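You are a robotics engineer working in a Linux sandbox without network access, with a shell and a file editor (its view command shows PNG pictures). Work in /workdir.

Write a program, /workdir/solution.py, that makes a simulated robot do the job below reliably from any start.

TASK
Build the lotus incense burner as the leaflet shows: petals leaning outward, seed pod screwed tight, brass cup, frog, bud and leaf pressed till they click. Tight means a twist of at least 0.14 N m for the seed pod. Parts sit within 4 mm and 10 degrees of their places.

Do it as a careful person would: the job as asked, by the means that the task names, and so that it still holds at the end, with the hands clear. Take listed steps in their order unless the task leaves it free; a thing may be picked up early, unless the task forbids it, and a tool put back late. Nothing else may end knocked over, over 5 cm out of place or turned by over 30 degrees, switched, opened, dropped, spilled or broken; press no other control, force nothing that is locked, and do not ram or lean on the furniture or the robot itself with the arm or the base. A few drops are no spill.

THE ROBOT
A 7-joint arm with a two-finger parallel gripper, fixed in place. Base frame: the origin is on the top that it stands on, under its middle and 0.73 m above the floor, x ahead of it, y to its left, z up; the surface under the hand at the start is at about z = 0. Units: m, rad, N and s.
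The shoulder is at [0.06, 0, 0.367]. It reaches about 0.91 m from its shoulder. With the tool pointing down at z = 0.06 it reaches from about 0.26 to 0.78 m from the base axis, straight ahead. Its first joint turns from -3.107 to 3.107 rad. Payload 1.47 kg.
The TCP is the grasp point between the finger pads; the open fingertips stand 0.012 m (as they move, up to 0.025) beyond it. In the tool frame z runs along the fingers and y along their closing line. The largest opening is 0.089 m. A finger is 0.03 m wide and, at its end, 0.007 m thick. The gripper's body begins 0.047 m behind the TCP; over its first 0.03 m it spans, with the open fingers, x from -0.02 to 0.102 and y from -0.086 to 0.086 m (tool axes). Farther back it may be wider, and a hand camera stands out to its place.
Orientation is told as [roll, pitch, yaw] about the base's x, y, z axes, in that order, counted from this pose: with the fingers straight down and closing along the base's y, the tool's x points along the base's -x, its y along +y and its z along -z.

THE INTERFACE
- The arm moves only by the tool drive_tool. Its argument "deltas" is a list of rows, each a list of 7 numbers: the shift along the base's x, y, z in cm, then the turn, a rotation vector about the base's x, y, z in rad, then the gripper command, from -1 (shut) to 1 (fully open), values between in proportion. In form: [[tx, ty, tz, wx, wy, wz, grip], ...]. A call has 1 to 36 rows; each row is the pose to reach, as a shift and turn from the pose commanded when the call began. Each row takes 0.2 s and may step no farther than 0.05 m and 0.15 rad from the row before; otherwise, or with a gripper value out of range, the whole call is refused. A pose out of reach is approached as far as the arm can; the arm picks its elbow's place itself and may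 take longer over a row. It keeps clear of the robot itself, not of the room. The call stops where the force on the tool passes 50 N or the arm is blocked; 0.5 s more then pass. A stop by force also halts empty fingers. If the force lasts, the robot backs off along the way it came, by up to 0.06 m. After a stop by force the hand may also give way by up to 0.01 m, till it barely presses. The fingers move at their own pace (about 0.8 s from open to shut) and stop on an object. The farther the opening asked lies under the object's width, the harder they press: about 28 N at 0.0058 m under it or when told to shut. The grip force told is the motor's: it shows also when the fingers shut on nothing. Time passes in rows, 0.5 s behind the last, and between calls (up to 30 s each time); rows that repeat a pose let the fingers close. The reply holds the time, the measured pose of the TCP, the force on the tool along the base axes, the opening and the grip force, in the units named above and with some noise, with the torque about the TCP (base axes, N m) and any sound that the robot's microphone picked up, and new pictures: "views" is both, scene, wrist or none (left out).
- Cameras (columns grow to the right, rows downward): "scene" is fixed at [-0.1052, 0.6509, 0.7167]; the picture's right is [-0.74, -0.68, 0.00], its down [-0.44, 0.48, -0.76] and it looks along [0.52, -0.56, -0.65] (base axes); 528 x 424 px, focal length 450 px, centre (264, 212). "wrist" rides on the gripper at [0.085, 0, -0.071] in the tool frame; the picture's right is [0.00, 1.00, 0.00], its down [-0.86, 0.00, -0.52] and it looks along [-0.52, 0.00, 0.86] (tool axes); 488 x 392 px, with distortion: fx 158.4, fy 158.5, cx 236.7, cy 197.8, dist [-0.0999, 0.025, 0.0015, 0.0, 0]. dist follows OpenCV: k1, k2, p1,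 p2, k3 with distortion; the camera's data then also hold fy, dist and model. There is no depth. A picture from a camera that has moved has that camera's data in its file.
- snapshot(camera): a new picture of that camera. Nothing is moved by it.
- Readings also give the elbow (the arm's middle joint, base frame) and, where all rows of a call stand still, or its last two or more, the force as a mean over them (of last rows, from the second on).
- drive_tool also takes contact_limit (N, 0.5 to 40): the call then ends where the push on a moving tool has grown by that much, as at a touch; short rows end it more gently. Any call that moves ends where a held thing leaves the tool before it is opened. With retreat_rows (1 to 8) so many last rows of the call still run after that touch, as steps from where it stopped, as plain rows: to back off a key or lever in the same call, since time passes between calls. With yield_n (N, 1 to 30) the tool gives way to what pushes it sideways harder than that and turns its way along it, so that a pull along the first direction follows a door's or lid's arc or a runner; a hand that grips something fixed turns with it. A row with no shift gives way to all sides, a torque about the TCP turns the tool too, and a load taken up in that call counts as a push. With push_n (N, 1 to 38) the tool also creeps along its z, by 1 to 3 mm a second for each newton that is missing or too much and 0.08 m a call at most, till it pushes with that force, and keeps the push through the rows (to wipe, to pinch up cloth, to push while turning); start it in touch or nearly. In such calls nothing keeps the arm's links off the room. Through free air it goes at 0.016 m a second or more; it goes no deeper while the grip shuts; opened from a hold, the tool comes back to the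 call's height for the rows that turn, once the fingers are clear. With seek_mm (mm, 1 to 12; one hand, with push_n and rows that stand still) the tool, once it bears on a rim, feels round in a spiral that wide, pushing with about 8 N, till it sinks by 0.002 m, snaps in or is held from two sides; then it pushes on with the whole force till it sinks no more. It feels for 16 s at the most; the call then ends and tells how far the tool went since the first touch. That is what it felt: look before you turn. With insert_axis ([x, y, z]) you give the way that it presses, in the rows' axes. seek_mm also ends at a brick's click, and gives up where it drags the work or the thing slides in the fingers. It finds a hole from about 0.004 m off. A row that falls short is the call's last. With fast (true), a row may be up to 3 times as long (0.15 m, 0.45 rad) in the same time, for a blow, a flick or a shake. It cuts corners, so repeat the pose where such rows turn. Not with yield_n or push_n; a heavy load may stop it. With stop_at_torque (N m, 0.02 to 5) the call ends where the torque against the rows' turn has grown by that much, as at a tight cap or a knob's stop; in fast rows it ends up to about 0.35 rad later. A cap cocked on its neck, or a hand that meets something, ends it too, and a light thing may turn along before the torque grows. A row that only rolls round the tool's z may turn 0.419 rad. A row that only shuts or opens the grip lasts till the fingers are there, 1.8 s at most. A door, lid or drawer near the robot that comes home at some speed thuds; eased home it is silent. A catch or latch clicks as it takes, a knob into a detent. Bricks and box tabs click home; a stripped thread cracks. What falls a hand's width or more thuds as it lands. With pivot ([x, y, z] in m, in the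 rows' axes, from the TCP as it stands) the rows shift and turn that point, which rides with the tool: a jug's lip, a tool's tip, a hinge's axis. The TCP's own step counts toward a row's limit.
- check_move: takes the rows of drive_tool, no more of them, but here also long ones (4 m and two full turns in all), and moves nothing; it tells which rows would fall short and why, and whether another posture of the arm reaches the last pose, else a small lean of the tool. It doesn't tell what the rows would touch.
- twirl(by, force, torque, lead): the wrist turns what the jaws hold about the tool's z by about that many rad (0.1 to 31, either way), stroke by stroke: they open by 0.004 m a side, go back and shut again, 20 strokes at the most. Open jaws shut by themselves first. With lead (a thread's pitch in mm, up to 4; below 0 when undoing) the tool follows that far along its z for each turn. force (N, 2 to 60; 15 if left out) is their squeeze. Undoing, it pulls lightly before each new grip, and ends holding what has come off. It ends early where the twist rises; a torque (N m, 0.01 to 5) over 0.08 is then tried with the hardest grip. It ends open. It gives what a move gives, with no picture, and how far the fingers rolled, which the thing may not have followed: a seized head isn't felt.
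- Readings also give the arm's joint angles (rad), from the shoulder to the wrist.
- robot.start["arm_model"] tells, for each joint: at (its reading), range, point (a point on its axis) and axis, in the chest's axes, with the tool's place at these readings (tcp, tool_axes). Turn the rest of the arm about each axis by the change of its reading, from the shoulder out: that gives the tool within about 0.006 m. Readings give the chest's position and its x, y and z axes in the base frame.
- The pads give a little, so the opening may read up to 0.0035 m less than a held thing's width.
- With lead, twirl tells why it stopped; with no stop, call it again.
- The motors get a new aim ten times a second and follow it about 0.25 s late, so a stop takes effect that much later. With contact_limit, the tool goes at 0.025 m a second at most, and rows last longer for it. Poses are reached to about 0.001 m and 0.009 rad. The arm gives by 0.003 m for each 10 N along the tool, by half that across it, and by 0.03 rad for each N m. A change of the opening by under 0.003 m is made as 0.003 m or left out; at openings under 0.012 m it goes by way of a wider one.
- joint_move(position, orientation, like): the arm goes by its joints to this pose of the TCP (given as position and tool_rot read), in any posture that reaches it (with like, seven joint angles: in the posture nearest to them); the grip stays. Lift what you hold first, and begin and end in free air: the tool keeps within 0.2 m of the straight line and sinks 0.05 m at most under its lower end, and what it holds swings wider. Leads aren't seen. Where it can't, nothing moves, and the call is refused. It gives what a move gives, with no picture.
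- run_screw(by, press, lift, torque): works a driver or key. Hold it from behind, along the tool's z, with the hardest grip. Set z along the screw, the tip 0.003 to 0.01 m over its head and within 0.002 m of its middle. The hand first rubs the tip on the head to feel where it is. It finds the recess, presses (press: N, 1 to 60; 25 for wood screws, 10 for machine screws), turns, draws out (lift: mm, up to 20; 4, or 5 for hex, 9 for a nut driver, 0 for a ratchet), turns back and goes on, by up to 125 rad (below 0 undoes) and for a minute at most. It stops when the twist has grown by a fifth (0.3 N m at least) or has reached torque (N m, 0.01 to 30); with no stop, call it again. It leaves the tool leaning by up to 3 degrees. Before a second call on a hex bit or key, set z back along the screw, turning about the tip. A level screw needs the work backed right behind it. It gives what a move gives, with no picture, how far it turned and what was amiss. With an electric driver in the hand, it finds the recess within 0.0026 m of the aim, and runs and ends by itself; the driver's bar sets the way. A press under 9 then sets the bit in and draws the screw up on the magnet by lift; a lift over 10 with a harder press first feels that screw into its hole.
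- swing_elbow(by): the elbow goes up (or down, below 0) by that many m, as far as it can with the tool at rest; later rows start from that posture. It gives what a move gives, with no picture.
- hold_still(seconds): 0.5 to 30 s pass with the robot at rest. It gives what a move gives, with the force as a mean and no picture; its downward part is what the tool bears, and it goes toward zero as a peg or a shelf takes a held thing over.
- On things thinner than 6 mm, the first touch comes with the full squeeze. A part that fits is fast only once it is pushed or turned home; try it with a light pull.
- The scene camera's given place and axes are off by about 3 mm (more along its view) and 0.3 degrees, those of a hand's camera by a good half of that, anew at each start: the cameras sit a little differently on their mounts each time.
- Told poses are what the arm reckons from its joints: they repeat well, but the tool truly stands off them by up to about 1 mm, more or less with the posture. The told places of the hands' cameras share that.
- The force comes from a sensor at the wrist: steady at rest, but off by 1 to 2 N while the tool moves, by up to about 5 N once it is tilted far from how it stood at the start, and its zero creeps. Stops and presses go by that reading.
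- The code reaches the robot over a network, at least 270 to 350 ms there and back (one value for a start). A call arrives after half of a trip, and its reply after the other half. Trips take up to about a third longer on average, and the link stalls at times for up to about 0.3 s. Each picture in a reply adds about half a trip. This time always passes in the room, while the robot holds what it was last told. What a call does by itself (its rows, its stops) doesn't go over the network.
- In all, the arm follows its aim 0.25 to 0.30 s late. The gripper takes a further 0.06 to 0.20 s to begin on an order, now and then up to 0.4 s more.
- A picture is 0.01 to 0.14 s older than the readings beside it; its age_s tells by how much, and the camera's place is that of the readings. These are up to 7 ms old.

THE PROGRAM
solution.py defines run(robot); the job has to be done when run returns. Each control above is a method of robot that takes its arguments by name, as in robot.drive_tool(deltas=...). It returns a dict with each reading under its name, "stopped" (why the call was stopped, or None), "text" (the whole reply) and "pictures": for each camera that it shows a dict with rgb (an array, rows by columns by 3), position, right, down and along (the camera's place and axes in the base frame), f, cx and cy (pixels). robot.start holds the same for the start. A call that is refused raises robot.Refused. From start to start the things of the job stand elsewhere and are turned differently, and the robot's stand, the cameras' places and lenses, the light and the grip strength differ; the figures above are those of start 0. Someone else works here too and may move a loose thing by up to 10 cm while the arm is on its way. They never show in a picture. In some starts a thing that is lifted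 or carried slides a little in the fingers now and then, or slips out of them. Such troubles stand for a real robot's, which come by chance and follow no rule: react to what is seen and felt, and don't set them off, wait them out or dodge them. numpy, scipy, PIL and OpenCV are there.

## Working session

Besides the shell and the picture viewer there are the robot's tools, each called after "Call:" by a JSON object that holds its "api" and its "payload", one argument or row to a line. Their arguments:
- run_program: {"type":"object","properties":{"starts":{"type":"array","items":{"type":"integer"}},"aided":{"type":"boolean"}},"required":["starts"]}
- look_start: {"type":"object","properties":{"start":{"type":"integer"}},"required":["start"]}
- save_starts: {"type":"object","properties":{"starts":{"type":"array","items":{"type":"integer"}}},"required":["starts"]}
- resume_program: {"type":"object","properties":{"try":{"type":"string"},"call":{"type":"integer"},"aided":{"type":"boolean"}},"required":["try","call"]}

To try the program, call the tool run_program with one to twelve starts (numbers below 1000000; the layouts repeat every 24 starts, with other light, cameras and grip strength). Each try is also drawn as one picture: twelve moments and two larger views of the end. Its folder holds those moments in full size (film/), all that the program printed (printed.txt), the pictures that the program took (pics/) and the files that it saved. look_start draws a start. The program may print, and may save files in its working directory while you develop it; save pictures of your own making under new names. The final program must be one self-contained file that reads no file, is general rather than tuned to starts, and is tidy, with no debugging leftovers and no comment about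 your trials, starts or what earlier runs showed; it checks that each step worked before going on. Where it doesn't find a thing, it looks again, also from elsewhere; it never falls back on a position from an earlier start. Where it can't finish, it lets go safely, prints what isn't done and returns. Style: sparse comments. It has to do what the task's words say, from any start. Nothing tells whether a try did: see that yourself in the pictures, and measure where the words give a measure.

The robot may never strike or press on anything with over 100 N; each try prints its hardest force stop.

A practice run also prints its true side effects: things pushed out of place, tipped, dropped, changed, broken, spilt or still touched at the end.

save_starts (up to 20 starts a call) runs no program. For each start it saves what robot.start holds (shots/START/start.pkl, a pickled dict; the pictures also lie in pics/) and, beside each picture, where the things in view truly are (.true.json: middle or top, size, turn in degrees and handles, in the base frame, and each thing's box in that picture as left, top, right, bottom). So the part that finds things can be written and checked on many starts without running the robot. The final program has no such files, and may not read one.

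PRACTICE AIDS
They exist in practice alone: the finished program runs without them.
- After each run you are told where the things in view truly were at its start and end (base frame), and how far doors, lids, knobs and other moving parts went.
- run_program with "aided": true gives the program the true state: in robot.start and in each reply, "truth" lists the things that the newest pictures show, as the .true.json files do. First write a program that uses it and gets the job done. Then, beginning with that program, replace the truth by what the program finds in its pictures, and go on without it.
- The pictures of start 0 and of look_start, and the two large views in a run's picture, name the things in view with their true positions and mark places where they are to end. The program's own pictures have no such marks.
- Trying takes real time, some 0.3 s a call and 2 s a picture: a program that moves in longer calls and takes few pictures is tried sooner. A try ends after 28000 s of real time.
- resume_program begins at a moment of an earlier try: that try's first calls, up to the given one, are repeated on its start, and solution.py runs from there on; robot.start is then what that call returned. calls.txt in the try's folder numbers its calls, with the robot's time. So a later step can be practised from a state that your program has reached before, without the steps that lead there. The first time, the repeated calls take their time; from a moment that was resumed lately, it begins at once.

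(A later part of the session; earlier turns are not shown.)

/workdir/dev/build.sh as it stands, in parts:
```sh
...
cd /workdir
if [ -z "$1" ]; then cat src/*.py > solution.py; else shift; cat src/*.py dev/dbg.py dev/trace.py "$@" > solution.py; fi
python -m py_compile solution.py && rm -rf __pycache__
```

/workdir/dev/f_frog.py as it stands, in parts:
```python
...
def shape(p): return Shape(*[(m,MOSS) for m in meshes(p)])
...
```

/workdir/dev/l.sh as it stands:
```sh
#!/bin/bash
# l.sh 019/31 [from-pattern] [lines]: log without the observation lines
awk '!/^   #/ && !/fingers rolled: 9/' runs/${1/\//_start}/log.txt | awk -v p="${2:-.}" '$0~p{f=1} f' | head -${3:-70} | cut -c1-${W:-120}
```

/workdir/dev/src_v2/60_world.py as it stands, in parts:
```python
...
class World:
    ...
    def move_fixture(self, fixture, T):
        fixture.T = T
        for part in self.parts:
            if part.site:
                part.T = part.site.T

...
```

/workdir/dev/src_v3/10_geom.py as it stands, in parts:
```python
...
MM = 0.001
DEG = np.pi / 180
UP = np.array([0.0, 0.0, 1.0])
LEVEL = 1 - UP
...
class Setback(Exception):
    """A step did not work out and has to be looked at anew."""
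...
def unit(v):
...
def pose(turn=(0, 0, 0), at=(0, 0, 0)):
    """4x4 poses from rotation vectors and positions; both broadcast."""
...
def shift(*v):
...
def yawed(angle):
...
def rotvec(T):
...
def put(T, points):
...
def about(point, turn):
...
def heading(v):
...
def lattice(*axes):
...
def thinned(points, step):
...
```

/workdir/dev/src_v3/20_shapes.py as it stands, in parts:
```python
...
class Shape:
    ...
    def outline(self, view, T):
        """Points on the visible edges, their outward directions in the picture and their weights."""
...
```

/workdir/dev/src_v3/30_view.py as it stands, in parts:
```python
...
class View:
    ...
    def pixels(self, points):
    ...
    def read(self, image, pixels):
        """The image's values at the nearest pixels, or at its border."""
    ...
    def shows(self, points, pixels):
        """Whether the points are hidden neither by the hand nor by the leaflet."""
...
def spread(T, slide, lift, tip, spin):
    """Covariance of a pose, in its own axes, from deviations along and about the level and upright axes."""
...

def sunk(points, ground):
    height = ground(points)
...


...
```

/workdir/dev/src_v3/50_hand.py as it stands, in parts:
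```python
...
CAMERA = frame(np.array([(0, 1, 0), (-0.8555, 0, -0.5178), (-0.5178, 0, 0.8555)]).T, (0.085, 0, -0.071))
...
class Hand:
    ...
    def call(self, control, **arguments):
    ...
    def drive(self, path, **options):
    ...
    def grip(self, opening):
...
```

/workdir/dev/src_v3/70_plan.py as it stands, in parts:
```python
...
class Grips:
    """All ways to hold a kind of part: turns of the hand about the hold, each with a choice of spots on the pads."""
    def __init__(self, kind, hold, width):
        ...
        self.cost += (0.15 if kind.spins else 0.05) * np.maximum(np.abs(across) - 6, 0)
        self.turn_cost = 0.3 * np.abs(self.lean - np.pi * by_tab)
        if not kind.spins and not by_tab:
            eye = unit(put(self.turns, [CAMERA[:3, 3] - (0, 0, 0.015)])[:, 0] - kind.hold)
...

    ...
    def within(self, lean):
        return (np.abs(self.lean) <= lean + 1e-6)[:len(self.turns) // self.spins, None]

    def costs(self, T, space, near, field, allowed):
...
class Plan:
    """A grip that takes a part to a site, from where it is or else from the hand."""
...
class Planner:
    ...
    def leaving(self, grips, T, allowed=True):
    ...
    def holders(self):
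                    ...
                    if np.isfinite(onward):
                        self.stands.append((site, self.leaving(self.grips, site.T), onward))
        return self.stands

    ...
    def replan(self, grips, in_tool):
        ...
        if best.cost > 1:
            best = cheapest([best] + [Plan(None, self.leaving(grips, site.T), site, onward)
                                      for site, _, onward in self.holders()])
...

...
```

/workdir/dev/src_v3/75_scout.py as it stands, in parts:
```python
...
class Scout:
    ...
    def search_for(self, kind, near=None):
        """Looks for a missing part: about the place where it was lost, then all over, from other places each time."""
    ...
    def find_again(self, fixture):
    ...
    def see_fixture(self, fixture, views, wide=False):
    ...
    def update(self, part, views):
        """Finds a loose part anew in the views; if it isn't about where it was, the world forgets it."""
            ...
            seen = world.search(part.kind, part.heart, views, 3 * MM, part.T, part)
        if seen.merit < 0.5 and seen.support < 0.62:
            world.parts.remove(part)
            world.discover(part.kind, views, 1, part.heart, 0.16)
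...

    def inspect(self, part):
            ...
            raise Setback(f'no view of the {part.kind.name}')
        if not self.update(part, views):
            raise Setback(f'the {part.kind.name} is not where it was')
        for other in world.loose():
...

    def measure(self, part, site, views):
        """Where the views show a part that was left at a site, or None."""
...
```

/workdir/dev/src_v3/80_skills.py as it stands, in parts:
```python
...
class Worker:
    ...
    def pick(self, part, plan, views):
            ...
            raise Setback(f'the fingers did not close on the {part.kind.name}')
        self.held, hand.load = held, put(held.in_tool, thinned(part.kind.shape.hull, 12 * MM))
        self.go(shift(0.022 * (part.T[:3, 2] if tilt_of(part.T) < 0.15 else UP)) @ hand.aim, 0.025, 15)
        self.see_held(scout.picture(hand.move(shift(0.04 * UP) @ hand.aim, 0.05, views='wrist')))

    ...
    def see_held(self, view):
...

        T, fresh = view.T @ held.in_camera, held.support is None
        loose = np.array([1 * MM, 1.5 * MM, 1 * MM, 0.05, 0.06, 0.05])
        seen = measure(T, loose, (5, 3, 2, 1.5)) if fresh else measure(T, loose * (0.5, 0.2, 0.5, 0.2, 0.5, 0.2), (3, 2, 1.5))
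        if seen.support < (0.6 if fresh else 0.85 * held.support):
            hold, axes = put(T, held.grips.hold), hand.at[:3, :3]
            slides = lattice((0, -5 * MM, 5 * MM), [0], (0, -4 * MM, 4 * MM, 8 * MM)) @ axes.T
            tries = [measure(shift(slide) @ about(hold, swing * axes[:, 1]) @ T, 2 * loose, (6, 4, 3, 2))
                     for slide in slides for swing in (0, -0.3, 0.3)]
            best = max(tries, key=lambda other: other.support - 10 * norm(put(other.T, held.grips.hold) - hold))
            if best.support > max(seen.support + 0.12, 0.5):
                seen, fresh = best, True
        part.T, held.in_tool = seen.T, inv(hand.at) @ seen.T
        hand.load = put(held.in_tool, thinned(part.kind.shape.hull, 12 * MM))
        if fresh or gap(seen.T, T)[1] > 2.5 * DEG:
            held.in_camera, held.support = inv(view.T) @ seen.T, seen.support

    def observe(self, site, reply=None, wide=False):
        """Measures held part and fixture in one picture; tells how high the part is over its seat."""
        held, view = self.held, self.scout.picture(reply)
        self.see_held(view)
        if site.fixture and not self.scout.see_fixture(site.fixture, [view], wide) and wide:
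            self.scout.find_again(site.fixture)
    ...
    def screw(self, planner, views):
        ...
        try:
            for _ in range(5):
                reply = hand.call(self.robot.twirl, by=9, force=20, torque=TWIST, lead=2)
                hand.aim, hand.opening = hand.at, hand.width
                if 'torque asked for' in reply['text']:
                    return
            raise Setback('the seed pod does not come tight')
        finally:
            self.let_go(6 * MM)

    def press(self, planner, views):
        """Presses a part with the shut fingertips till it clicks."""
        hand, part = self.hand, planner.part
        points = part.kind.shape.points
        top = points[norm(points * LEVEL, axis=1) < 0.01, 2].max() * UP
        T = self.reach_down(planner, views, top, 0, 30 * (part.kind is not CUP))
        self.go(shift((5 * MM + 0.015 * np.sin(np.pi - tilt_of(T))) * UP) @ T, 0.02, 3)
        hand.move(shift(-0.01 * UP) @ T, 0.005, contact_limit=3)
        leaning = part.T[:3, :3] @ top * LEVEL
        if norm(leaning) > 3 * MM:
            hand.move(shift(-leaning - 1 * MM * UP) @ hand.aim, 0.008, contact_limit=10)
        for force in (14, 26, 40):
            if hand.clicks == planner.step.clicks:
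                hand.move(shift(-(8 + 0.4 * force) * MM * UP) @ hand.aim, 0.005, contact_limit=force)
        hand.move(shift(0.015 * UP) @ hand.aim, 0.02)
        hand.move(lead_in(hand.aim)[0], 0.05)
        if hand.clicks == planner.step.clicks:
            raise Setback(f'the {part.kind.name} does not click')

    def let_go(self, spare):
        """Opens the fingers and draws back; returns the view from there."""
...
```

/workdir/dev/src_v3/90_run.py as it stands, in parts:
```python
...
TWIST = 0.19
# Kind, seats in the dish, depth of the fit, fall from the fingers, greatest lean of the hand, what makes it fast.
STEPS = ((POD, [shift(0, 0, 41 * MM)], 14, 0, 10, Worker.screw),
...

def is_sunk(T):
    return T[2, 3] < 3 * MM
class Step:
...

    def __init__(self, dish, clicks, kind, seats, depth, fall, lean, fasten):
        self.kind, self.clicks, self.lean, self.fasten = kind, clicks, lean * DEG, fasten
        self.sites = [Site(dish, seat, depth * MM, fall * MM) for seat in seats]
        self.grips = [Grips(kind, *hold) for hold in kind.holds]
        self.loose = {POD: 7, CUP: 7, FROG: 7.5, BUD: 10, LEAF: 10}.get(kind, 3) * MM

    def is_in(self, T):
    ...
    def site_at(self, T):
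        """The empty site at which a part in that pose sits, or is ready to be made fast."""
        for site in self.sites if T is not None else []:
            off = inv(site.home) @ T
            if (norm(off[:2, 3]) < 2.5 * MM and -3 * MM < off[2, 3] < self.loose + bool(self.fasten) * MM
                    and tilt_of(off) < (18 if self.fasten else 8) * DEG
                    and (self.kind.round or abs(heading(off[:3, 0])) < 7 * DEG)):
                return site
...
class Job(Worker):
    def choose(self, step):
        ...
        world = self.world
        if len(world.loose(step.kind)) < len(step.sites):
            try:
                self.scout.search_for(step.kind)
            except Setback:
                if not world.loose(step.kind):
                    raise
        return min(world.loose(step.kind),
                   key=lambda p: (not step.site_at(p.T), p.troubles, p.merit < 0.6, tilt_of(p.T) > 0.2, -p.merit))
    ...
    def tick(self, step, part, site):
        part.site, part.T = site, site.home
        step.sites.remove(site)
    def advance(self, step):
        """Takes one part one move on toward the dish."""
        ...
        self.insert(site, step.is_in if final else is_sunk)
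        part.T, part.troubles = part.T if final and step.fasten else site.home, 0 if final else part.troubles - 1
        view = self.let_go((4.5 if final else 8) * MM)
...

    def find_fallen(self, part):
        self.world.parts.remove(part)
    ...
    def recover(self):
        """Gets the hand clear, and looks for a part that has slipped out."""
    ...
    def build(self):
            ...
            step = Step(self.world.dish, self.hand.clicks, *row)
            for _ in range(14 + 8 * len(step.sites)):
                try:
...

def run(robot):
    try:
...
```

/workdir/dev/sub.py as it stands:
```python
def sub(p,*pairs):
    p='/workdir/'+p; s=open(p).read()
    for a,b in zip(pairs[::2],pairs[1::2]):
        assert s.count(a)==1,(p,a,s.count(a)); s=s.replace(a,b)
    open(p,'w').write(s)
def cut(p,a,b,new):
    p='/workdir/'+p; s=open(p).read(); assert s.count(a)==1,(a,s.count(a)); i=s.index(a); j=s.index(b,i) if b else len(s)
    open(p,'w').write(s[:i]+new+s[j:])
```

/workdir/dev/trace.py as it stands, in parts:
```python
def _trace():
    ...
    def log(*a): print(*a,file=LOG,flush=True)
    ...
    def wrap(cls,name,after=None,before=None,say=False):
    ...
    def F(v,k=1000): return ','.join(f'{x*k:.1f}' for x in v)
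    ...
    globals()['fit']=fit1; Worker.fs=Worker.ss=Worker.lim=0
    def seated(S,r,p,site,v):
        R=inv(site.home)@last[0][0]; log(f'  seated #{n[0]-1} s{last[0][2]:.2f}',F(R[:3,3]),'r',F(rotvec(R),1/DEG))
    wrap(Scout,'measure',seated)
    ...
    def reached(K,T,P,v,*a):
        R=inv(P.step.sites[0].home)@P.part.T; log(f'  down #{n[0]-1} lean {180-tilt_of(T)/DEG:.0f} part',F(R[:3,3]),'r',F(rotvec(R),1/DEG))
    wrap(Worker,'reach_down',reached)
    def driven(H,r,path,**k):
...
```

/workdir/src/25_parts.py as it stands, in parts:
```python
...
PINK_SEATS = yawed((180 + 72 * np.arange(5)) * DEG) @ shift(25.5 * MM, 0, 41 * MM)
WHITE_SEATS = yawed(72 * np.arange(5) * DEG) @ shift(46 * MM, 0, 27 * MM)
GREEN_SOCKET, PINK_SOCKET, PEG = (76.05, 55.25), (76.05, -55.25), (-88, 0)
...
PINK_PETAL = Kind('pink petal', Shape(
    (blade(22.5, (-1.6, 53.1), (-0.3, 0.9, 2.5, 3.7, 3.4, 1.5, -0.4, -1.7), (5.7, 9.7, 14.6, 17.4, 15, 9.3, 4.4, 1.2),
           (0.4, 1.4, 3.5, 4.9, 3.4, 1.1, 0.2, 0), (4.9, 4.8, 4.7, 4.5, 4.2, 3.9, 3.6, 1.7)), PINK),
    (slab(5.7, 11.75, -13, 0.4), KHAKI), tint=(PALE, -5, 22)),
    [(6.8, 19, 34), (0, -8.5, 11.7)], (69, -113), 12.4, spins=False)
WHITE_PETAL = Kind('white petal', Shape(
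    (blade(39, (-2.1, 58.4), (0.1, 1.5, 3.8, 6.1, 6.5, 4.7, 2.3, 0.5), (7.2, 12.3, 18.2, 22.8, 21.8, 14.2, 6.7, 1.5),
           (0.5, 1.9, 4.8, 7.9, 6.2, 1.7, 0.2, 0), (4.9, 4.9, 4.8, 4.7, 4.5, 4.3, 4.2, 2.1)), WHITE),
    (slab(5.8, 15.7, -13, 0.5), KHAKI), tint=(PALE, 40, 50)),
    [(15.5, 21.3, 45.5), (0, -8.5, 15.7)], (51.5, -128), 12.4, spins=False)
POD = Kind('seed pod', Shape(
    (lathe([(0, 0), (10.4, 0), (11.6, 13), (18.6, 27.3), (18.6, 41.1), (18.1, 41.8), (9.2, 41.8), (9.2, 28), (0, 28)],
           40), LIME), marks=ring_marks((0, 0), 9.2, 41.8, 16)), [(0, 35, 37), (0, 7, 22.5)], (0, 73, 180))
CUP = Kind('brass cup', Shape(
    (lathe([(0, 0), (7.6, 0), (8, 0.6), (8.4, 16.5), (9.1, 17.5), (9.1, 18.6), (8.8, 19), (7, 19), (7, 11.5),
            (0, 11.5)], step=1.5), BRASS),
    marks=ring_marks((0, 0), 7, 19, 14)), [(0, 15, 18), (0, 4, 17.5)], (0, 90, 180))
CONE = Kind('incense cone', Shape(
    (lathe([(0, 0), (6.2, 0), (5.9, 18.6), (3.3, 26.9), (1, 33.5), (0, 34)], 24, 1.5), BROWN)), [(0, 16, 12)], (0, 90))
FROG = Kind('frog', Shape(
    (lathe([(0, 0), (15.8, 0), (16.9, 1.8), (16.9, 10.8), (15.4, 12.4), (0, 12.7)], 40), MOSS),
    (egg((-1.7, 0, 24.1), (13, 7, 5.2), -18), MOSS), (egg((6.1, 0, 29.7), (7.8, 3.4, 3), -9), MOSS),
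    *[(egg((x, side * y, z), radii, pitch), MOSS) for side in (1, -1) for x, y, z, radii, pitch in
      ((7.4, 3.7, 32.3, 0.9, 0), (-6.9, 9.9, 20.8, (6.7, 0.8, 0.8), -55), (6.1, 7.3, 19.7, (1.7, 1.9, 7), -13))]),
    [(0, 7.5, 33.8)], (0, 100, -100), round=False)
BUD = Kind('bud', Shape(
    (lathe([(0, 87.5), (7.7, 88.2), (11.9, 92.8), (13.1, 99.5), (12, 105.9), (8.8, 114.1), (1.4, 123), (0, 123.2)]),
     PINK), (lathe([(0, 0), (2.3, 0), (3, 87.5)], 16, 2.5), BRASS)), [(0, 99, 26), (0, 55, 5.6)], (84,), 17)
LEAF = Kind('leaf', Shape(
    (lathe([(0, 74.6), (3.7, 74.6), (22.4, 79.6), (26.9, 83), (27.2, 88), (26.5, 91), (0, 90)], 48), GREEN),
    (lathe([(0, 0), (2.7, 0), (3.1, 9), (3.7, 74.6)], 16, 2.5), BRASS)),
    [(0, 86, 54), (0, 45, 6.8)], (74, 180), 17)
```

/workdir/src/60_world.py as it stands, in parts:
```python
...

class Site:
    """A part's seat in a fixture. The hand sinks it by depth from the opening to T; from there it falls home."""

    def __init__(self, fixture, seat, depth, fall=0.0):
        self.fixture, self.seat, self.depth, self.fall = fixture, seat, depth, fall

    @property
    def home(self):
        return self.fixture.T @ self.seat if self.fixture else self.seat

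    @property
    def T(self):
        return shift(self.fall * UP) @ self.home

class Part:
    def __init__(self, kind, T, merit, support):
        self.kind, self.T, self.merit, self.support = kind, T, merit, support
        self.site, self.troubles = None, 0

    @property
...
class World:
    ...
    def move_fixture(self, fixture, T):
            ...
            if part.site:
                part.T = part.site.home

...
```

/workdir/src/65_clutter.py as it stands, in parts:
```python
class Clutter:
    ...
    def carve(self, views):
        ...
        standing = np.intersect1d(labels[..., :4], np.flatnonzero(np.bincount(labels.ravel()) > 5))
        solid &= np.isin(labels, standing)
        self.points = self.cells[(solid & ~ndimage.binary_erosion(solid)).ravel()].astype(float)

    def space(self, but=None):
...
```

```bash
cd /workdir && cp -r src dev/src_v4 && cat > /tmp/p1.py <<'EOF'
exec(open('/workdir/dev/sub.py').read())
cut('src/60_world.py','class Site:','class Part:','''class Site:
    """A part's seat in a fixture, at a depth below the opening."""

    def __init__(self, fixture, seat, depth):
        self.fixture, self.seat, self.depth = fixture, seat, depth

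    @property
    def T(self):
        return self.fixture.T @ self.seat if self.fixture else self.seat


''')
sub('src/60_world.py','''        self.site, self.troubles = None, 0
''','''        self.site, self.left_at, self.troubles = None, None, 0
''','part.T = part.site.home','part.T = part.site.T')
sub('src/30_view.py','''def sunk(points, ground):''','''def drift(shape, A, B, view):
    """By how many pixels the shape's visible outline differs between two poses."""
    points, normal, length = shape.outline(view, A)
    at = view.pixels(put(A, points))
    moved = ((view.pixels(put(B, points)) - at) * normal).sum(1)
    weight = length * view.shows(put(A, points), at)
    return np.sqrt((weight * moved ** 2).sum() / (weight.sum() + 1e-9))


def sunk(points, ground):''')
sub('src/65_clutter.py','''        solid &= np.isin(labels, standing)
''','''        solid &= np.isin(labels, standing)
        solid[self.beyond & solid[..., 3:6].all(-1), :15] = True
''')
sub('src/70_plan.py','''        self.turn_cost = 0.3 * np.abs(self.lean - np.pi * by_tab)
''','''        self.turn_cost = (1.0 if kind.spins else 0.3) * np.abs(self.lean - np.pi * by_tab)
''','''        return (np.abs(self.lean) <= lean + 1e-6)[:len(self.turns) // self.spins, None]
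''','''        """Which turns lean no farther than that, and let the camera see the foot of a stem past its head."""
        count = len(self.turns) // self.spins
        good = np.abs(self.lean[:count]) <= lean + 1e-6
        if self.kind in (BUD, LEAF):
            head, width = self.kind.holds[0]
            eyes = put(self.turns[:count], [CAMERA[:3, 3] + self.offsets.mean(0)])[:, 0]
            good &= norm(eyes * LEVEL, axis=1) * head[2] > (width / 2 + 6 * MM) * eyes[:, 2]
        return good[:, None]
''','self.stands.append((site, self.leaving(self.grips, site.T), onward))','self.stands.append((site, self.leaving(self.grips, site.T, self.grips.within(np.pi)), onward))',
'''[Plan(None, self.leaving(grips, site.T), site, onward)''','''[Plan(None, self.leaving(grips, site.T, grips.within(np.pi)), site, onward)''')
sub('src/75_scout.py','''        if seen.merit < 0.5 and seen.support < 0.62:
''','''        if part.left_at:
            placed = self.measure(seen, part.left_at, views, part)
            seen = placed if placed.merit > seen.merit - 0.06 else seen
        if seen.merit < 0.5 and seen.support < 0.62:
''','''        if not self.update(part, views):
''','''        if part.left_at:
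            self.see_fixture(part.left_at.fixture, views, True)
        if not self.update(part, views):
''')
cut('src/75_scout.py','    def measure(self',None,'''    def measure(self, seen, site, views, but):
        """The part as the views show it, if it is taken to stand at the site with its heart as seen."""
        T = site.T @ shift(0, 0, np.clip((inv(site.T) @ seen.T)[2, 3], 0, site.depth))
        if seen.kind in (BUD, LEAF):
            T = T @ pose(np.cross(UP, unit(put(inv(T), seen.heart))))
        return self.world.refine(seen.kind, T, spread(T, 0.8 * MM, 2 * MM, 0.07, 0.1), views, (4, 3, 2, 1.5), but)
''')
cut('src/80_skills.py','''        T, fresh = view.T @ held.in_camera''','''    def observe(self''','''        T, fresh = view.T @ held.in_camera, held.support is None
        loose = np.array([1 * MM, 1.5 * MM, 1 * MM, 0.05, 0.06, 0.05])
        doubt = loose * ((0.4, 1, 0.4, 1, 0.4, 1) if part.kind.spins else 1)
        if fresh:
            seen = measure(T, doubt, (5, 3, 2, 1.5))
        else:
            seen = measure(T, doubt * (0.5, 0.2, 0.5, 0.2, 0.5, 0.2), (3, 2, 1.5))
        if seen.support < (0.6 if fresh else 0.85 * held.support):
            hold, axes = put(T, held.grips.hold), hand.at[:3, :3]
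            slides = lattice((0, -5 * MM, 5 * MM), [0], (0, -4 * MM, 4 * MM, 8 * MM)) @ axes.T
            tries = [measure(shift(slide) @ about(hold, swing * axes[:, 1]) @ T, 2 * loose, (6, 4, 3, 2))
                     for slide in slides for swing in (0, -0.3, 0.3)]
            best = max(tries, key=lambda other: other.support - 10 * norm(put(other.T, held.grips.hold) - hold))
            if best.support > max(seen.support + 0.12, 0.5) and drift(part.kind.shape, seen.T, best.T, view) > 1:
                seen, fresh = best, True
        part.T, held.in_tool = seen.T, inv(hand.at) @ seen.T
        hand.load = put(held.in_tool, thinned(part.kind.shape.hull, 12 * MM))
        if fresh or drift(part.kind.shape, T, seen.T, view) > 0.7:
            held.in_camera, held.support = inv(view.T) @ seen.T, seen.support

''')
cut('src/80_skills.py','''        try:
            for _ in range(5):
                reply = hand.call(self.robot.twirl''','''    def press(self''','''        try:
            for _ in range(5):
                reply = hand.call(self.robot.twirl, by=9, force=20, torque=TWIST, lead=2)
                hand.aim, hand.opening = hand.at, hand.width
                if 'torque asked for' in reply['text']:
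                    break
            tight = self.is_tight(planner.grips.width)
        finally:
            self.let_go(9 * MM)
        self.scout.find_again(self.world.dish)
        if not tight:
            raise Setback('the seed pod does not come tight')

    def is_tight(self, width):
        """Turns the pod on in small steps till the twist is plain, bearing down so that the dish stays put."""
        hand, twists = self.hand, [0.0]
        free = hand.force[2]
        hand.grip(width - 12 * MM)
        for _ in range(24):
            borne = hand.reply.get('mean force', hand.force)[2] - free
            sink = np.clip((9 - borne) / 14, -0.4, 0.5) * MM
            twists.append(hand.drive([shift(-sink * UP) @ hand.aim @ yawed(0.012)] * 4)['torque'][2])
            if min(twists[-2:]) > 1.2 * TWIST:
                return True
        return False

''')
sub('src/80_skills.py','''        self.held, hand.load = held, put(held.in_tool, thinned(part.kind.shape.hull, 12 * MM))
''','''        self.held, hand.load = held, put(held.in_tool, thinned(part.kind.shape.hull, 12 * MM))
        part.left_at = None
''')
cut('src/90_run.py','# Kind, seats','def is_sunk','''# Kind, seats in the dish, depth of the fit, greatest lean of the hand, what makes it fast.
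STEPS = ((POD, [shift(0, 0, 41 * MM)], 14, 10, Worker.screw),
         (CUP, [shift(0, 0, 76.5 * MM)], 6.3, 25, Worker.press),
         (PINK_PETAL, PINK_SEATS, 13, 70, None),
         (WHITE_PETAL, WHITE_SEATS, 13, 70, None),
         (FROG, [shift(np.multiply((*PEG, 10.5), MM)) @ yawed(np.pi)], 9.5, 33, Worker.press),
         (BUD, [shift(np.multiply((*PINK_SOCKET, 10.5), MM))], 14.5, 45, Worker.press),
         (LEAF, [shift(np.multiply((*GREEN_SOCKET, 10.5), MM))], 14.5, 45, Worker.press),
         (CONE, [shift(0, 0, 88 * MM)], 7.5, 33, None))


''')
sub('src/90_run.py','kind, seats, depth, fall, lean, fasten','kind, seats, depth, lean, fasten','Site(dish, seat, depth * MM, fall * MM)','Site(dish, seat, depth * MM)',
'{POD: 7, CUP: 7, FROG: 7.5, BUD: 10, LEAF: 10}','{POD: 7, CUP: 6.5, FROG: 7.5, BUD: 11.5, LEAF: 11.5}',
'off = inv(site.home) @ T','off = inv(site.T) @ T','abs(heading(off[:3, 0])) < 7 * DEG','abs(heading(off[:3, 0])) < 9 * DEG',
'for site in self.sites if T is not None else []:','for site in self.sites:',
'part.site, part.T = site, site.home','part.site, part.left_at, part.T = site, None, site.T')
cut('src/90_run.py','        part.T, part.troubles = part.T if final','    def find_fallen','''        part.T = part.T if final and step.fasten else site.T
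        part.left_at, part.troubles = site, 0 if final else part.troubles - 1
        view = self.let_go((4.5 if final else 8) * MM)
        if not final:
            part.site = site
        elif not step.fasten:
            scout.see_fixture(site.fixture, [view], True)
            seen = scout.measure(part, site, [view], part)
            if seen.support > 0.45 and step.site_at(seen.T) is site:
                self.tick(step, part, site)

''')
sub('dev/trace.py','''    def seated(S,r,p,site,v):
        R=inv(site.home)@last[0][0]; log(f'  seated #{n[0]-1} s{last[0][2]:.2f}',F(R[:3,3]),'r',F(rotvec(R),1/DEG))''','''    def seated(S,r,p,site,v,but):
        R=inv(site.T)@r.T; log(f'  seated #{n[0]-1} s{r.support:.2f} m{r.merit:.2f}/{p.merit:.2f}',F(R[:3,3]),'r',F(rotvec(R),1/DEG))''','P.step.sites[0].home','P.step.sites[0].T',
'''    wrap(Worker,'reach_down',reached)''','''    wrap(Worker,'reach_down',reached); wrap(Worker,'is_tight',lambda K,r,w:log('  tight',r,K.hand.reply['torque'],K.hand.force,calls[0]-K.c0),lambda K,w:setattr(K,'c0',calls[0]))''')
EOF
python /tmp/p1.py && grep -n "\.home\|fall" src/*.py dev/t_lay.py dev/env.py; dev/build.sh t && echo ok
```

```text
src/90_run.py:100:            return self.find_fallen(part)
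src/90_run.py:114:    def find_fallen(self, part):
src/90_run.py:128:        self.find_fallen(held.part)
src/90_run.py:137:            return self.find_fallen(held.part)
dev/t_lay.py:15:            s=pl.site; q=pl.leave[1]; p.T=s.home; p.troubles-=1; c=pl.leave and 180-tilt_of(pl.leave[0])/DEG
ok
```

```bash
cd /workdir && cat > /tmp/p2.py <<'EOF'
exec(open('/workdir/dev/sub.py').read())
sub('src/90_run.py','''        if len(world.loose(step.kind)) < len(step.sites):
            try:
                self.scout.search_for(step.kind)
            except Setback:
                if not world.loose(step.kind):
                    raise
''','''        if len(world.loose(step.kind)) < (1 if step.has_searched else len(step.sites)):
            try:
                self.scout.search_for(step.kind)
            except Setback:
                step.has_searched, step.patience = True, step.patience - 6
                raise
''','''        self.grips = [Grips(kind, *hold) for hold in kind.holds]
''','''        self.grips = [Grips(kind, *hold) for hold in kind.holds]
        self.patience, self.has_searched = 14 + 8 * len(seats), False
''')
cut('src/90_run.py','            for _ in range(14 + 8','def run(','''            while step.sites:
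                step.patience -= 1
                if step.patience < 0:
                    raise Setback(f'the {step.kind.name} and the steps after it')
                try:
                    self.advance(step)
                except Setback as setback:
                    print(f'{step.kind.name}: {setback}')
                    with suppress(Setback):
                        self.recover()


''')
sub('dev/t_lay.py','s.home','s.T')
EOF
python /tmp/p2.py && dev/build.sh t
```

```text
(no output)
```

Call:
{"api": "run_program", "payload": {
  "starts": [48,49,50,51,52,53]
}}

```text
start 48: the program ran to its end; ended at 1274 s after 549 calls; force stops 0; side effects: none; picture: runs/025_start48/film.png
truly, at the start (base frame, m): lotus leaf dish middle [0.285, 0.035, 0.028], turned -92.0 degrees; small pink petal middle [0.374, -0.119, 0.022], turned -92.0 degrees; small pink petal middle [0.584, -0.316, 0.005], turned -101.0 degrees; small pink petal middle [0.37, -0.376, 0.005], turned 119.0 degrees; small pink petal middle [0.308, -0.201, 0.039], turned 0.0 degrees; small pink petal middle [0.439, -0.228, 0.005], turned -142.0 degrees; large white petal middle [0.238, 0.396, 0.024], turned -74.0 degrees; large white petal middle [0.158, 0.318, 0.006], turned 6.0 degrees; large white petal middle [0.549, 0.294, 0.006], turned 15.0 degrees; large white petal middle [0.321, 0.332, 0.037], turned 0.0 degrees; large white petal middle [0.525, 0.394, 0.006], turned 175.0 degrees; incense cone middle [0.528, -0.327, 0.017], turned -54.0 degrees; seed pod middle [0.378, -0.175, 0.041], turned 90.0 degrees; brass incense cup middle [0.173, -0.4, 0.01], turned 0.0 degrees; lotus bud middle [0.378, -0.288, 0.066], turned -90.0 degrees; lotus leaf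 middle [0.406, 0.329, 0.026], turned 152.0 degrees
truly, at the end (base frame, m): lotus leaf dish middle [0.283, 0.034, 0.028], turned -95.0 degrees; small pink petal middle [0.373, -0.115, 0.018], turned -92.0 degrees; small pink petal middle [0.584, -0.316, 0.005], turned -101.0 degrees; small pink petal middle [0.371, -0.38, 0.005], turned 122.0 degrees; small pink petal middle [0.316, -0.211, 0.039], turned 5.0 degrees; small pink petal middle [0.443, -0.228, 0.005], turned -135.0 degrees; large white petal middle [0.238, 0.396, 0.024], turned -74.0 degrees; large white petal middle [0.549, 0.294, 0.006], turned 15.0 degrees; large white petal middle [0.525, 0.394, 0.006], turned 175.0 degrees; incense cone middle [0.528, -0.327, 0.017], turned -54.0 degrees; seed pod middle [0.283, 0.034, 0.062], turned 116.0 degrees; brass incense cup middle [0.263, -0.315, 0.03], turned -42.0 degrees; lotus bud middle [0.393, -0.294, 0.065], turned -86.0 degrees; petal rack middle [0.313, -0.245, 0.01], turned -85.0 degrees; brewing bowl middle [0.345, -0.6, 0.024], turned 90.0 degrees; green saucer middle [0.455, -0.595, 0.01], turned 90.0 degrees
Not done: the brass cup and the steps after it.

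start 49: the program ran to its end; ended at 1663 s after 663 calls; force stops 0; side effects: lotus inner1 is still touched; picture: runs/025_start49/film.png
truly, at the start (base frame, m): lotus leaf dish middle [0.305, -0.108, 0.028], turned -131.0 degrees; small pink petal middle [0.254, -0.269, 0.005], turned -52.0 degrees; small pink petal middle [0.186, -0.429, 0.005], turned -131.0 degrees; large white petal middle [0.401, 0.286, 0.006], turned -156.0 degrees; large white petal middle [0.339, 0.27, 0.006], turned 107.0 degrees; large white petal middle [0.17, 0.183, 0.006], turned 58.0 degrees; large white petal middle [0.556, -0.042, 0.006], turned -34.0 degrees; large white petal middle [0.662, -0.069, 0.006], turned -16.0 degrees; incense cone middle [0.201, -0.36, 0.017], turned -137.0 degrees; seed pod middle [0.179, -0.285, 0.041], turned 45.0 degrees; brass incense cup middle [0.251, -0.299, 0.01], turned 49.0 degrees; lotus bud middle [0.099, -0.365, 0.066], turned -135.0 degrees; lotus leaf middle [0.564, 0.093, 0.05], turned -135.0 degrees; burner frog middle [0.476, 0.005, 0.036], turned -135.0 degrees; riser tube middle [0.61, 0.203, 0.061], turned -135.0 degrees; bamboo spout middle [0.549, 0.265, 0.068], turned -45.0 degrees
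truly, at the end (base frame, m): lotus leaf dish middle [0.305, -0.108, 0.028], turned -131.0 degrees; small pink petal middle [0.319, -0.075, 0.06], turned 67.0 degrees; small pink petal middle [0.327, -0.46, 0.944], turned -157.0 degrees; small pink petal middle [0.274, -0.126, 0.06], turned -149.0 degrees; small pink petal middle [0.278, -0.084, 0.06], turned 139.0 degrees; small pink petal middle [0.361, 0.123, 0.024], turned 98.0 degrees; large white petal middle [0.401, 0.286, 0.006], turned -156.0 degrees; large white petal middle [0.339, 0.27, 0.006], turned 107.0 degrees; large white petal middle [0.17, 0.183, 0.006], turned 58.0 degrees; large white petal middle [0.556, -0.042, 0.006], turned -34.0 degrees; large white petal middle [0.662, -0.069, 0.006], turned -16.0 degrees; incense cone middle [0.201, -0.36, 0.017], turned -137.0 degrees; seed pod middle [0.305, -0.108, 0.062], turned 94.0 degrees; brass incense cup middle [0.305, -0.108, 0.086], turned 132.0 degrees; lotus bud middle [0.096, -0.366, 0.065], turned -135.0 degrees; lotus leaf middle [0.564, 0.093, 0.05], turned -135.0 degrees
Not done: the pink petal and the steps after it.

start 50: the program ran to its end; ended at 1767 s after 696 calls; force stops 0; side effects: lotus cup is still touched; picture: runs/025_start50/film.png
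truly, at the start (base frame, m): lotus leaf dish middle [0.213, -0.242, 0.028], turned -135.0 degrees; small pink petal middle [0.202, -0.451, 0.005], turned -19.0 degrees; small pink petal middle [0.071, -0.582, 0.005], turned -73.0 degrees; small pink petal middle [0.202, -0.58, 0.005], turned -38.0 degrees; small pink petal middle [-0.056, -0.546, 0.005], turned 131.0 degrees; large white petal middle [0.186, 0.083, 0.006], turned 48.0 degrees; large white petal middle [0.311, 0.173, 0.006], turned -98.0 degrees; large white petal middle [0.201, -0.005, 0.006], turned 176.0 degrees; large white petal middle [0.502, -0.173, 0.006], turned -178.0 degrees; large white petal middle [0.374, -0.08, 0.037], turned -45.0 degrees; incense cone middle [0.269, -0.388, 0.017], turned -58.0 degrees; seed pod middle [0.094, -0.43, 0.041], turned 45.0 degrees; brass incense cup middle [0.155, -0.53, 0.01], turned -6.0 degrees; lotus bud middle [0.014, -0.51, 0.066], turned -135.0 degrees; lotus leaf middle [0.639, -0.139, 0.015], turned -64.0 degrees; burner frog middle [0.405, -0.137, 0.036], turned -135.0 degrees
truly, at the end (base frame, m): lotus leaf dish middle [0.213, -0.241, 0.028], turned -135.0 degrees; small pink petal middle [-0.181, -0.258, 0.005], turned 134.0 degrees; small pink petal middle [0.202, -0.451, 0.005], turned -19.0 degrees; small pink petal middle [0.071, -0.582, 0.005], turned -73.0 degrees; small pink petal middle [0.202, -0.58, 0.005], turned -38.0 degrees; small pink petal middle [-0.056, -0.546, 0.005], turned 131.0 degrees; large white petal middle [0.186, 0.083, 0.006], turned 48.0 degrees; large white petal middle [0.311, 0.173, 0.006], turned -98.0 degrees; large white petal middle [0.201, -0.005, 0.006], turned 176.0 degrees; large white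 petal middle [0.502, -0.173, 0.006], turned -178.0 degrees; large white petal middle [0.374, -0.08, 0.037], turned -45.0 degrees; incense cone middle [0.269, -0.388, 0.017], turned -58.0 degrees; seed pod middle [0.213, -0.241, 0.062], turned 46.0 degrees; brass incense cup middle [-0.037, -0.375, 0.232], turned -154.0 degrees; lotus bud middle [0.017, -0.508, 0.066], turned -136.0 degrees; lotus leaf middle [0.639, -0.139, 0.015], turned -64.0 degrees
Not done: the brass cup and the steps after it.

start 51: the program ran to its end; ended at 3194 s after 1320 calls; force stops 0; side effects: none; picture: runs/025_start51/film.png
truly, at the start (base frame, m): lotus leaf dish middle [0.265, 0.067, 0.028], turned -88.0 degrees; small pink petal middle [0.188, -0.117, 0.039], turned 0.0 degrees; small pink petal middle [0.5, -0.153, 0.005], turned 34.0 degrees; small pink petal middle [0.088, -0.279, 0.005], turned 1.0 degrees; small pink petal middle [0.421, -0.137, 0.005], turned -13.0 degrees; small pink petal middle [0.385, -0.25, 0.014], turned -171.0 degrees; large white petal middle [0.092, 0.362, 0.006], turned 108.0 degrees; large white petal middle [0.236, 0.444, 0.024], turned -93.0 degrees; large white petal middle [0.291, 0.24, 0.024], turned 109.0 degrees; large white petal middle [0.05, 0.448, 0.006], turned 79.0 degrees; large white petal middle [0.479, 0.411, 0.006], turned 161.0 degrees; incense cone middle [0.499, -0.271, 0.017], turned -110.0 degrees; seed pod middle [0.328, -0.125, 0.041], turned 90.0 degrees; brass incense cup middle [0.339, -0.379, 0.01], turned 132.0 degrees; lotus bud middle [0.328, -0.238, 0.066], turned -90.0 degrees; lotus leaf middle [0.348, 0.416, 0.05], turned -86.0 degrees
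truly, at the end (base frame, m): lotus leaf dish middle [0.263, 0.066, 0.028], turned -89.0 degrees; small pink petal middle [0.253, 0.101, 0.061], turned 109.0 degrees; small pink petal middle [0.253, 0.032, 0.06], turned -107.0 degrees; small pink petal middle [0.227, 0.063, 0.061], turned -179.0 degrees; small pink petal middle [0.292, 0.088, 0.06], turned 37.0 degrees; small pink petal middle [0.293, 0.046, 0.06], turned -35.0 degrees; large white petal middle [0.285, 0.005, 0.044], turned -71.0 degrees; large white petal middle [0.25, 0.428, 0.024], turned -85.0 degrees; large white petal middle [0.259, 0.236, 0.024], turned 114.0 degrees; large white petal middle [0.282, 0.129, 0.044], turned 73.0 degrees; large white petal middle [0.328, 0.068, 0.044], turned 1.0 degrees; incense cone middle [0.499, -0.271, 0.017], turned -110.0 degrees; seed pod middle [0.263, 0.066, 0.062], turned 139.0 degrees; brass incense cup middle [0.263, 0.066, 0.086], turned 155.0 degrees; lotus bud middle [0.327, -0.24, 0.065], turned -91.0 degrees; lotus leaf middle [0.347, 0.417, 0.05], turned -86.0 degrees
Not done: the white petal and the steps after it.

start 52: the program ran to its end; ended at 1527 s after 589 calls; force stops 0; side effects: lotus inner4 is still touched; picture: runs/025_start52/film.png
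truly, at the start (base frame, m): lotus leaf dish middle [0.292, 0.275, 0.028], turned -85.0 degrees; small pink petal middle [0.238, 0.083, 0.039], turned 0.0 degrees; small pink petal middle [0.541, -0.092, 0.005], turned -139.0 degrees; small pink petal middle [0.415, -0.191, 0.005], turned -77.0 degrees; small pink petal middle [0.465, 0.128, 0.005], turned -4.0 degrees; small pink petal middle [0.419, 0.008, 0.018], turned -145.0 degrees; large white petal middle [0.263, 0.668, 0.021], turned -87.0 degrees; large white petal middle [0.615, 0.58, 0.006], turned 38.0 degrees; large white petal middle [0.246, 0.471, 0.037], turned 0.0 degrees; large white petal middle [0.197, 0.642, 0.025], turned 1.0 degrees; large white petal middle [0.093, 0.402, 0.006], turned -105.0 degrees; incense cone middle [0.457, 0.303, 0.017], turned -66.0 degrees; seed pod middle [0.378, 0.075, 0.041], turned 90.0 degrees; brass incense cup middle [0.476, -0.092, 0.01], turned 60.0 degrees; lotus bud middle [0.378, -0.038, 0.066], turned -90.0 degrees; lotus leaf middle [0.493, 0.467, 0.016], turned -25.0 degrees
truly, at the end (base frame, m): lotus leaf dish middle [0.291, 0.274, 0.028], turned -85.0 degrees; small pink petal middle [0.319, 0.298, 0.06], turned 41.0 degrees; small pink petal middle [0.286, 0.049, 0.039], turned -180.0 degrees; small pink petal middle [0.283, 0.239, 0.06], turned -103.0 degrees; small pink petal middle [0.255, 0.271, 0.06], turned -175.0 degrees; small pink petal middle [0.214, 0.015, 0.361], turned -180.0 degrees; large white petal middle [0.263, 0.668, 0.021], turned -87.0 degrees; large white petal middle [0.615, 0.58, 0.006], turned 38.0 degrees; large white petal middle [0.246, 0.471, 0.037], turned 0.0 degrees; large white petal middle [0.197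, 0.642, 0.025], turned 1.0 degrees; large white petal middle [0.093, 0.402, 0.006], turned -105.0 degrees; incense cone middle [0.457, 0.303, 0.017], turned -66.0 degrees; seed pod middle [0.291, 0.274, 0.062], turned 119.0 degrees; brass incense cup middle [0.291, 0.274, 0.086], turned -170.0 degrees; lotus bud middle [0.377, -0.04, 0.065], turned -91.0 degrees; lotus leaf middle [0.493, 0.467, 0.016], turned -25.0 degrees
Not done: the pink petal and the steps after it.

start 53: the program ran to its end; ended at 1678 s after 689 calls; force stops 0; side effects: lotus inner4 is still touched; picture: runs/025_start53/film.png
truly, at the start (base frame, m): lotus leaf dish middle [0.319, 0.182, 0.028], turned -90.0 degrees; small pink petal middle [0.34, -0.247, 0.005], turned -17.0 degrees; small pink petal middle [0.45, -0.123, 0.005], turned -120.0 degrees; small pink petal middle [0.161, -0.215, 0.005], turned 78.0 degrees; small pink petal middle [0.17, -0.134, 0.005], turned 62.0 degrees; small pink petal middle [0.471, -0.157, 0.005], turned -154.0 degrees; large white petal middle [0.241, 0.56, 0.023], turned -83.0 degrees; large white petal middle [0.246, 0.445, 0.037], turned 0.0 degrees; large white petal middle [0.295, 0.338, 0.024], turned 100.0 degrees; large white petal middle [0.118, 0.462, 0.006], turned -46.0 degrees; large white petal middle [0.152, 0.317, 0.006], turned -3.0 degrees; incense cone middle [0.473, 0.11, 0.017], turned -137.0 degrees; seed pod middle [0.378, -0.025, 0.041], turned 90.0 degrees; brass incense cup middle [0.459, 0.001, 0.01], turned 54.0 degrees; lotus bud middle [0.378, -0.138, 0.066], turned -90.0 degrees; lotus leaf middle [0.583, 0.463, 0.015], turned 62.0 degrees
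truly, at the end (base frame, m): lotus leaf dish middle [0.318, 0.18, 0.028], turned -91.0 degrees; small pink petal middle [0.306, 0.146, 0.06], turned -109.0 degrees; small pink petal middle [0.45, -0.123, 0.005], turned -120.0 degrees; small pink petal middle [0.282, 0.181, 0.06], turned 179.0 degrees; small pink petal middle [0.17, -0.134, 0.005], turned 62.0 degrees; small pink petal middle [0.557, 0.043, 0.402], turned -127.0 degrees; large white petal middle [0.241, 0.56, 0.023], turned -83.0 degrees; large white petal middle [0.246, 0.445, 0.037], turned 0.0 degrees; incense cone middle [0.473, 0.11, 0.017], turned -137.0 degrees; seed pod middle [0.318, 0.18, 0.062], turned 124.0 degrees; brass incense cup middle [0.318, 0.18, 0.086], turned 101.0 degrees; lotus bud middle [0.379, -0.141, 0.065], turned -92.0 degrees; lotus leaf middle [0.583, 0.463, 0.015], turned 62.0 degrees; leaflet middle [0.596, 0.166, 0.133], turned -89.0 degrees
Not done: the pink petal and the steps after it.
```

```bash
cd /workdir; dev/l.sh 025/48 . 60; echo; dev/l.sh 025/50 "TICK seed" 60
```

```text
survey 52.6 2 se81/1 bu83/3 le74/89 fr77/1 pi82/36 pi86/69 pi86/69 pi89/69 pi76/3 wh95/1 wh87/51 wh87/45 wh92/51 wh92/51
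#16 c34 t78 seed pod 378,-176,21 t0 y-26 m0.88 v2
  plan -0.1 dish 285,34,41 t0 y-2 lean 7 8 pad 0,0,16  out 1s
  held #19 w36.7 s0.81 -0.0,0.5,16.9 1,-2,-1
  seated #27 s0.72 m0.78/0.76 -0.1,0.0,4.6 r 0.6,0.4,-0.2
#28 c59 t128 seed pod 284,34,46 t1 y-3 m0.78 v2
  down #29 lean 0 part 1.1,0.1,5.1 r 0.7,-1.3,-1.4
     fingers rolled: 0.75 stopped: the twist at the wrist rose to the torque asked for
  tight True [0.12, 0.05, 0.28] [-2.4 -0.6  7.5] 13
TICK seed pod #32 c89 t263
#35 c93 t271 brass cup 173,-400,-0 t0 y34 m0.70 v2
  plan 0.8 dish 284,33,77 t0 y-5 lean 15 15 pad -0,-0,23  out 0s
  held #38 w18.1 s0.75 -0.5,0.5,22.8 1,2,1
! #53 c125 advance the brass cup slid in the fingers
  replan -0.9 dish 283,34,76 t0 y-5 lean None 19 pad -7,0,31  out 0s
  seated #62 s0.35 m0.56/0.70 0.1,-0.0,4.7 r 1.6,0.4,-0.3
#63 c143 t370 brass cup 287,30,82 t51 y-174 m0.70 v2
  plan 6.9 spot 263,-317,22 t0 y0 lean 17 67 pad -8,-0,23  out 5s
  held #66 w18.1 s0.53 -7.7,-0.4,22.4 -1,-3,-3
  found #72 242,-169,10 t74 y-130 m0.58
#75 c173 t436 brass cup 243,-168,10 t74 y-129 m0.62 v2
! no plan 0s
! drag 14,-53,0
    press 3 236.2,-170.8,21.8 F -0,-0,0
    press 8 239.0,-177.8,21.7 F -0,-0,-0
#79 c186 t465 brass cup 244,-176,10 t71 y-116 m0.70 v2
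! no plan 0s
! drag 28,-48,0
    press 3 237.5,-182.1,21.7 F 0,-0,-0
    press 8 237.7,-182.4,21.8 F 0,-0,-1
#83 c199 t494 brass cup 245,-178,9 t71 y-116 m0.65 v2
! no plan 0s
! drag 28,-48,0
    press 3 238.5,-182.7,21.9 F -0,-0,-0
    press 8 238.7,-183.0,21.9 F -0,-0,-0
#87 c212 t524 brass cup 228,-183,15 t111 y-0 m0.59 v2
! no plan 0s
! drag None
! #86 c212 advance no grip on the brass cup
#89 c218 t542 brass cup 228,-183,15 t111 y1 m0.83 v2
! no plan 0s
! drag None
! #88 c218 advance no grip on the brass cup
#91 c224 t556 brass cup 228,-183,15 t111 y2 m0.89 v2
! no plan 0s
! drag None
! #90 c224 advance no grip on the brass cup
#93 c230 t570 brass cup 228,-183,15 t111 y3 m0.83 v2
! no plan 0s
! drag None
! #92 c230 advance no grip on the brass cup
#95 c236 t584 brass cup 240,-180,6 t53 y-134 m0.37 v2
! no plan 0s
! drag 28,-48,0
! #95 c240 advance the brass cup has moved
#98 c246 t605 brass cup 235,-189,16 t104 y-156 m0.53 v2
! no plan 0s
! drag 28,-48,0
    press 3 236.3,-184.7,21.8 F -0,-0,0
    press 8 236.9,-185.3,21.7 F 0,-0,-1

TICK seed pod #32 c84 t264
#35 c89 t273 brass cup 156,-530,-0 t1 y23 m0.67 v2
  plan 0.8 dish 214,-241,77 t0 y-45 lean 7 8 pad -0,-0,23  out 0s
  confirm #35 -0.4,0.2,-1.1
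  held #38 w17.7 s0.73 -0.4,-0.4,21.8 -1,1,0
  seated #61 s0.32 m0.56/0.72 0.2,0.2,4.0 r -2.3,3.1,0.0
#62 c133 t364 brass cup 210,-248,86 t80 y47 m0.72 v2
  plan 8.7 spot -68,-393,31 t90 y-160 lean 3 7 pad -8,-0,23  out 5s
  held #65 w18.0 s0.63 -10.9,-0.4,22.3 1,29,1
  found #71 -93,-398,29 t90 y-162 m0.76
#74 c162 t430 brass cup -93,-398,29 t89 y17 m0.80 v2
  plan 6.4 spot -77,-396,22 t0 y0 lean 22 67 pad 0,-0,22  out 4s
  held #77 w17.7 s0.66 0.3,-0.1,22.4 1,0,0
  found #83 -76,-395,39 t180 y42 m0.78
#86 c194 t498 brass cup -76,-395,39 t179 y43 m0.79 v2
  plan 9.5 spot -68,-393,31 t90 y-160 lean 74 15 pad -8,0,20  out 16s
  held #89 w18.0 s0.92 -8.2,0.0,20.3 1,1,-0
  found #95 -85,-406,29 t90 y34 m0.77
#98 c224 t575 brass cup -85,-406,29 t90 y35 m0.79 v2
  plan 6.4 spot -77,-396,22 t0 y0 lean 22 67 pad 0,-0,22  out 4s
  held #101 w18.0 s0.61 -0.3,-0.1,21.5 1,1,1
  found #107 -75,-395,39 t179 y31 m0.79
#110 c256 t643 brass cup -75,-395,39 t180 y32 m0.77 v2
  plan 9.6 spot -68,-393,31 t90 y-160 lean 75 15 pad -8,0,20  out 17s
  held #113 w18.0 s0.83 -12.8,-0.4,17.0 1,10,-2
  found #119 -85,-399,29 t89 y17 m0.77
#122 c286 t720 brass cup -85,-399,28 t90 y7 m0.79 v2
  plan 6.5 spot -77,-396,22 t0 y0 lean 22 67 pad 0,-0,22  out 5s
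  held #125 w18.0 s0.64 -0.2,0.1,21.7 1,1,1
  found #131 -76,-396,39 t179 y-20 m0.78
#134 c318 t788 brass cup -76,-396,39 t179 y-20 m0.76 v2
  plan 9.5 spot -68,-393,31 t90 y-160 lean 75 15 pad -8,0,20  out 16s
  held #137 w18.0 s0.89 -7.7,0.1,20.1 0,1,-1
  found #143 -87,-397,29 t90 y11 m0.77
#146 c348 t865 brass cup -88,-397,29 t89 y14 m0.79 v2
  plan 6.4 spot -77,-396,22 t0 y0 lean 22 67 pad 0,-0,22  out 5s
  held #149 w17.7 s0.66 -0.3,-0.3,21.8 0,0,0
  found #155 -76,-396,39 t179 y24 m0.79
#158 c380 t935 brass cup -76,-396,39 t179 y23 m0.80 v2
  plan 9.8 spot -68,-393,31 t90 y-160 lean 75 15 pad -8,0,20  out 18s
  held #161 w17.7 s0.88 -7.7,-0.3,20.7 -0,1,-0
  found #167 -86,-399,29 t90 y17 m0.77
#170 c410 t1015 brass cup -86,-399,29 t89 y24 m0.76 v2
  plan 6.3 spot -77,-396,22 t0 y0 lean 22 67 pad 0,-0,22  out 5s
  held #173 w17.7 s0.61 0.2,0.0,21.9 1,0,1
  found #179 -75,-396,39 t180 y-21 m0.77
#182 c442 t1084 brass cup -75,-396,39 t179 y-22 m0.80 v2
  plan 9.8 spot -68,-393,31 t90 y-160 lean 75 15 pad -8,0,20  out 17s
  held #185 w17.7 s0.91 -8.4,-0.3,19.8 1,1,-0
  found #191 -88,-395,29 t89 y13 m0.77
#194 c472 t1163 brass cup -89,-395,29 t89 y16 m0.81 v2
  plan 6.0 spot -77,-396,22 t0 y0 lean 29 60 pad -0,0,23  out 5s
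  held #197 w17.7 s0.59 -0.3,-0.2,22.6 1,-1,1
  found #203 -76,-396,39 t180 y25 m0.78
#206 c504 t1233 brass cup -76,-396,39 t180 y25 m0.79 v2
  plan 9.5 spot -68,-393,31 t90 y-160 lean 75 15 pad -8,0,20  out 18s
! #205 c506 advance the grip is out of reach
     out of reach, approached as far as the arm can: row 3 (row 3: the arm is stretched; short by 0.007 m and 0.0 rad)
#208 c512 t1269 brass cup -76,-396,39 t179 y26 m0.74 v2
  plan 11.0 spot 7,-399,31 t90 y160 lean 75 15 pad -8,0,20  out 17s
```

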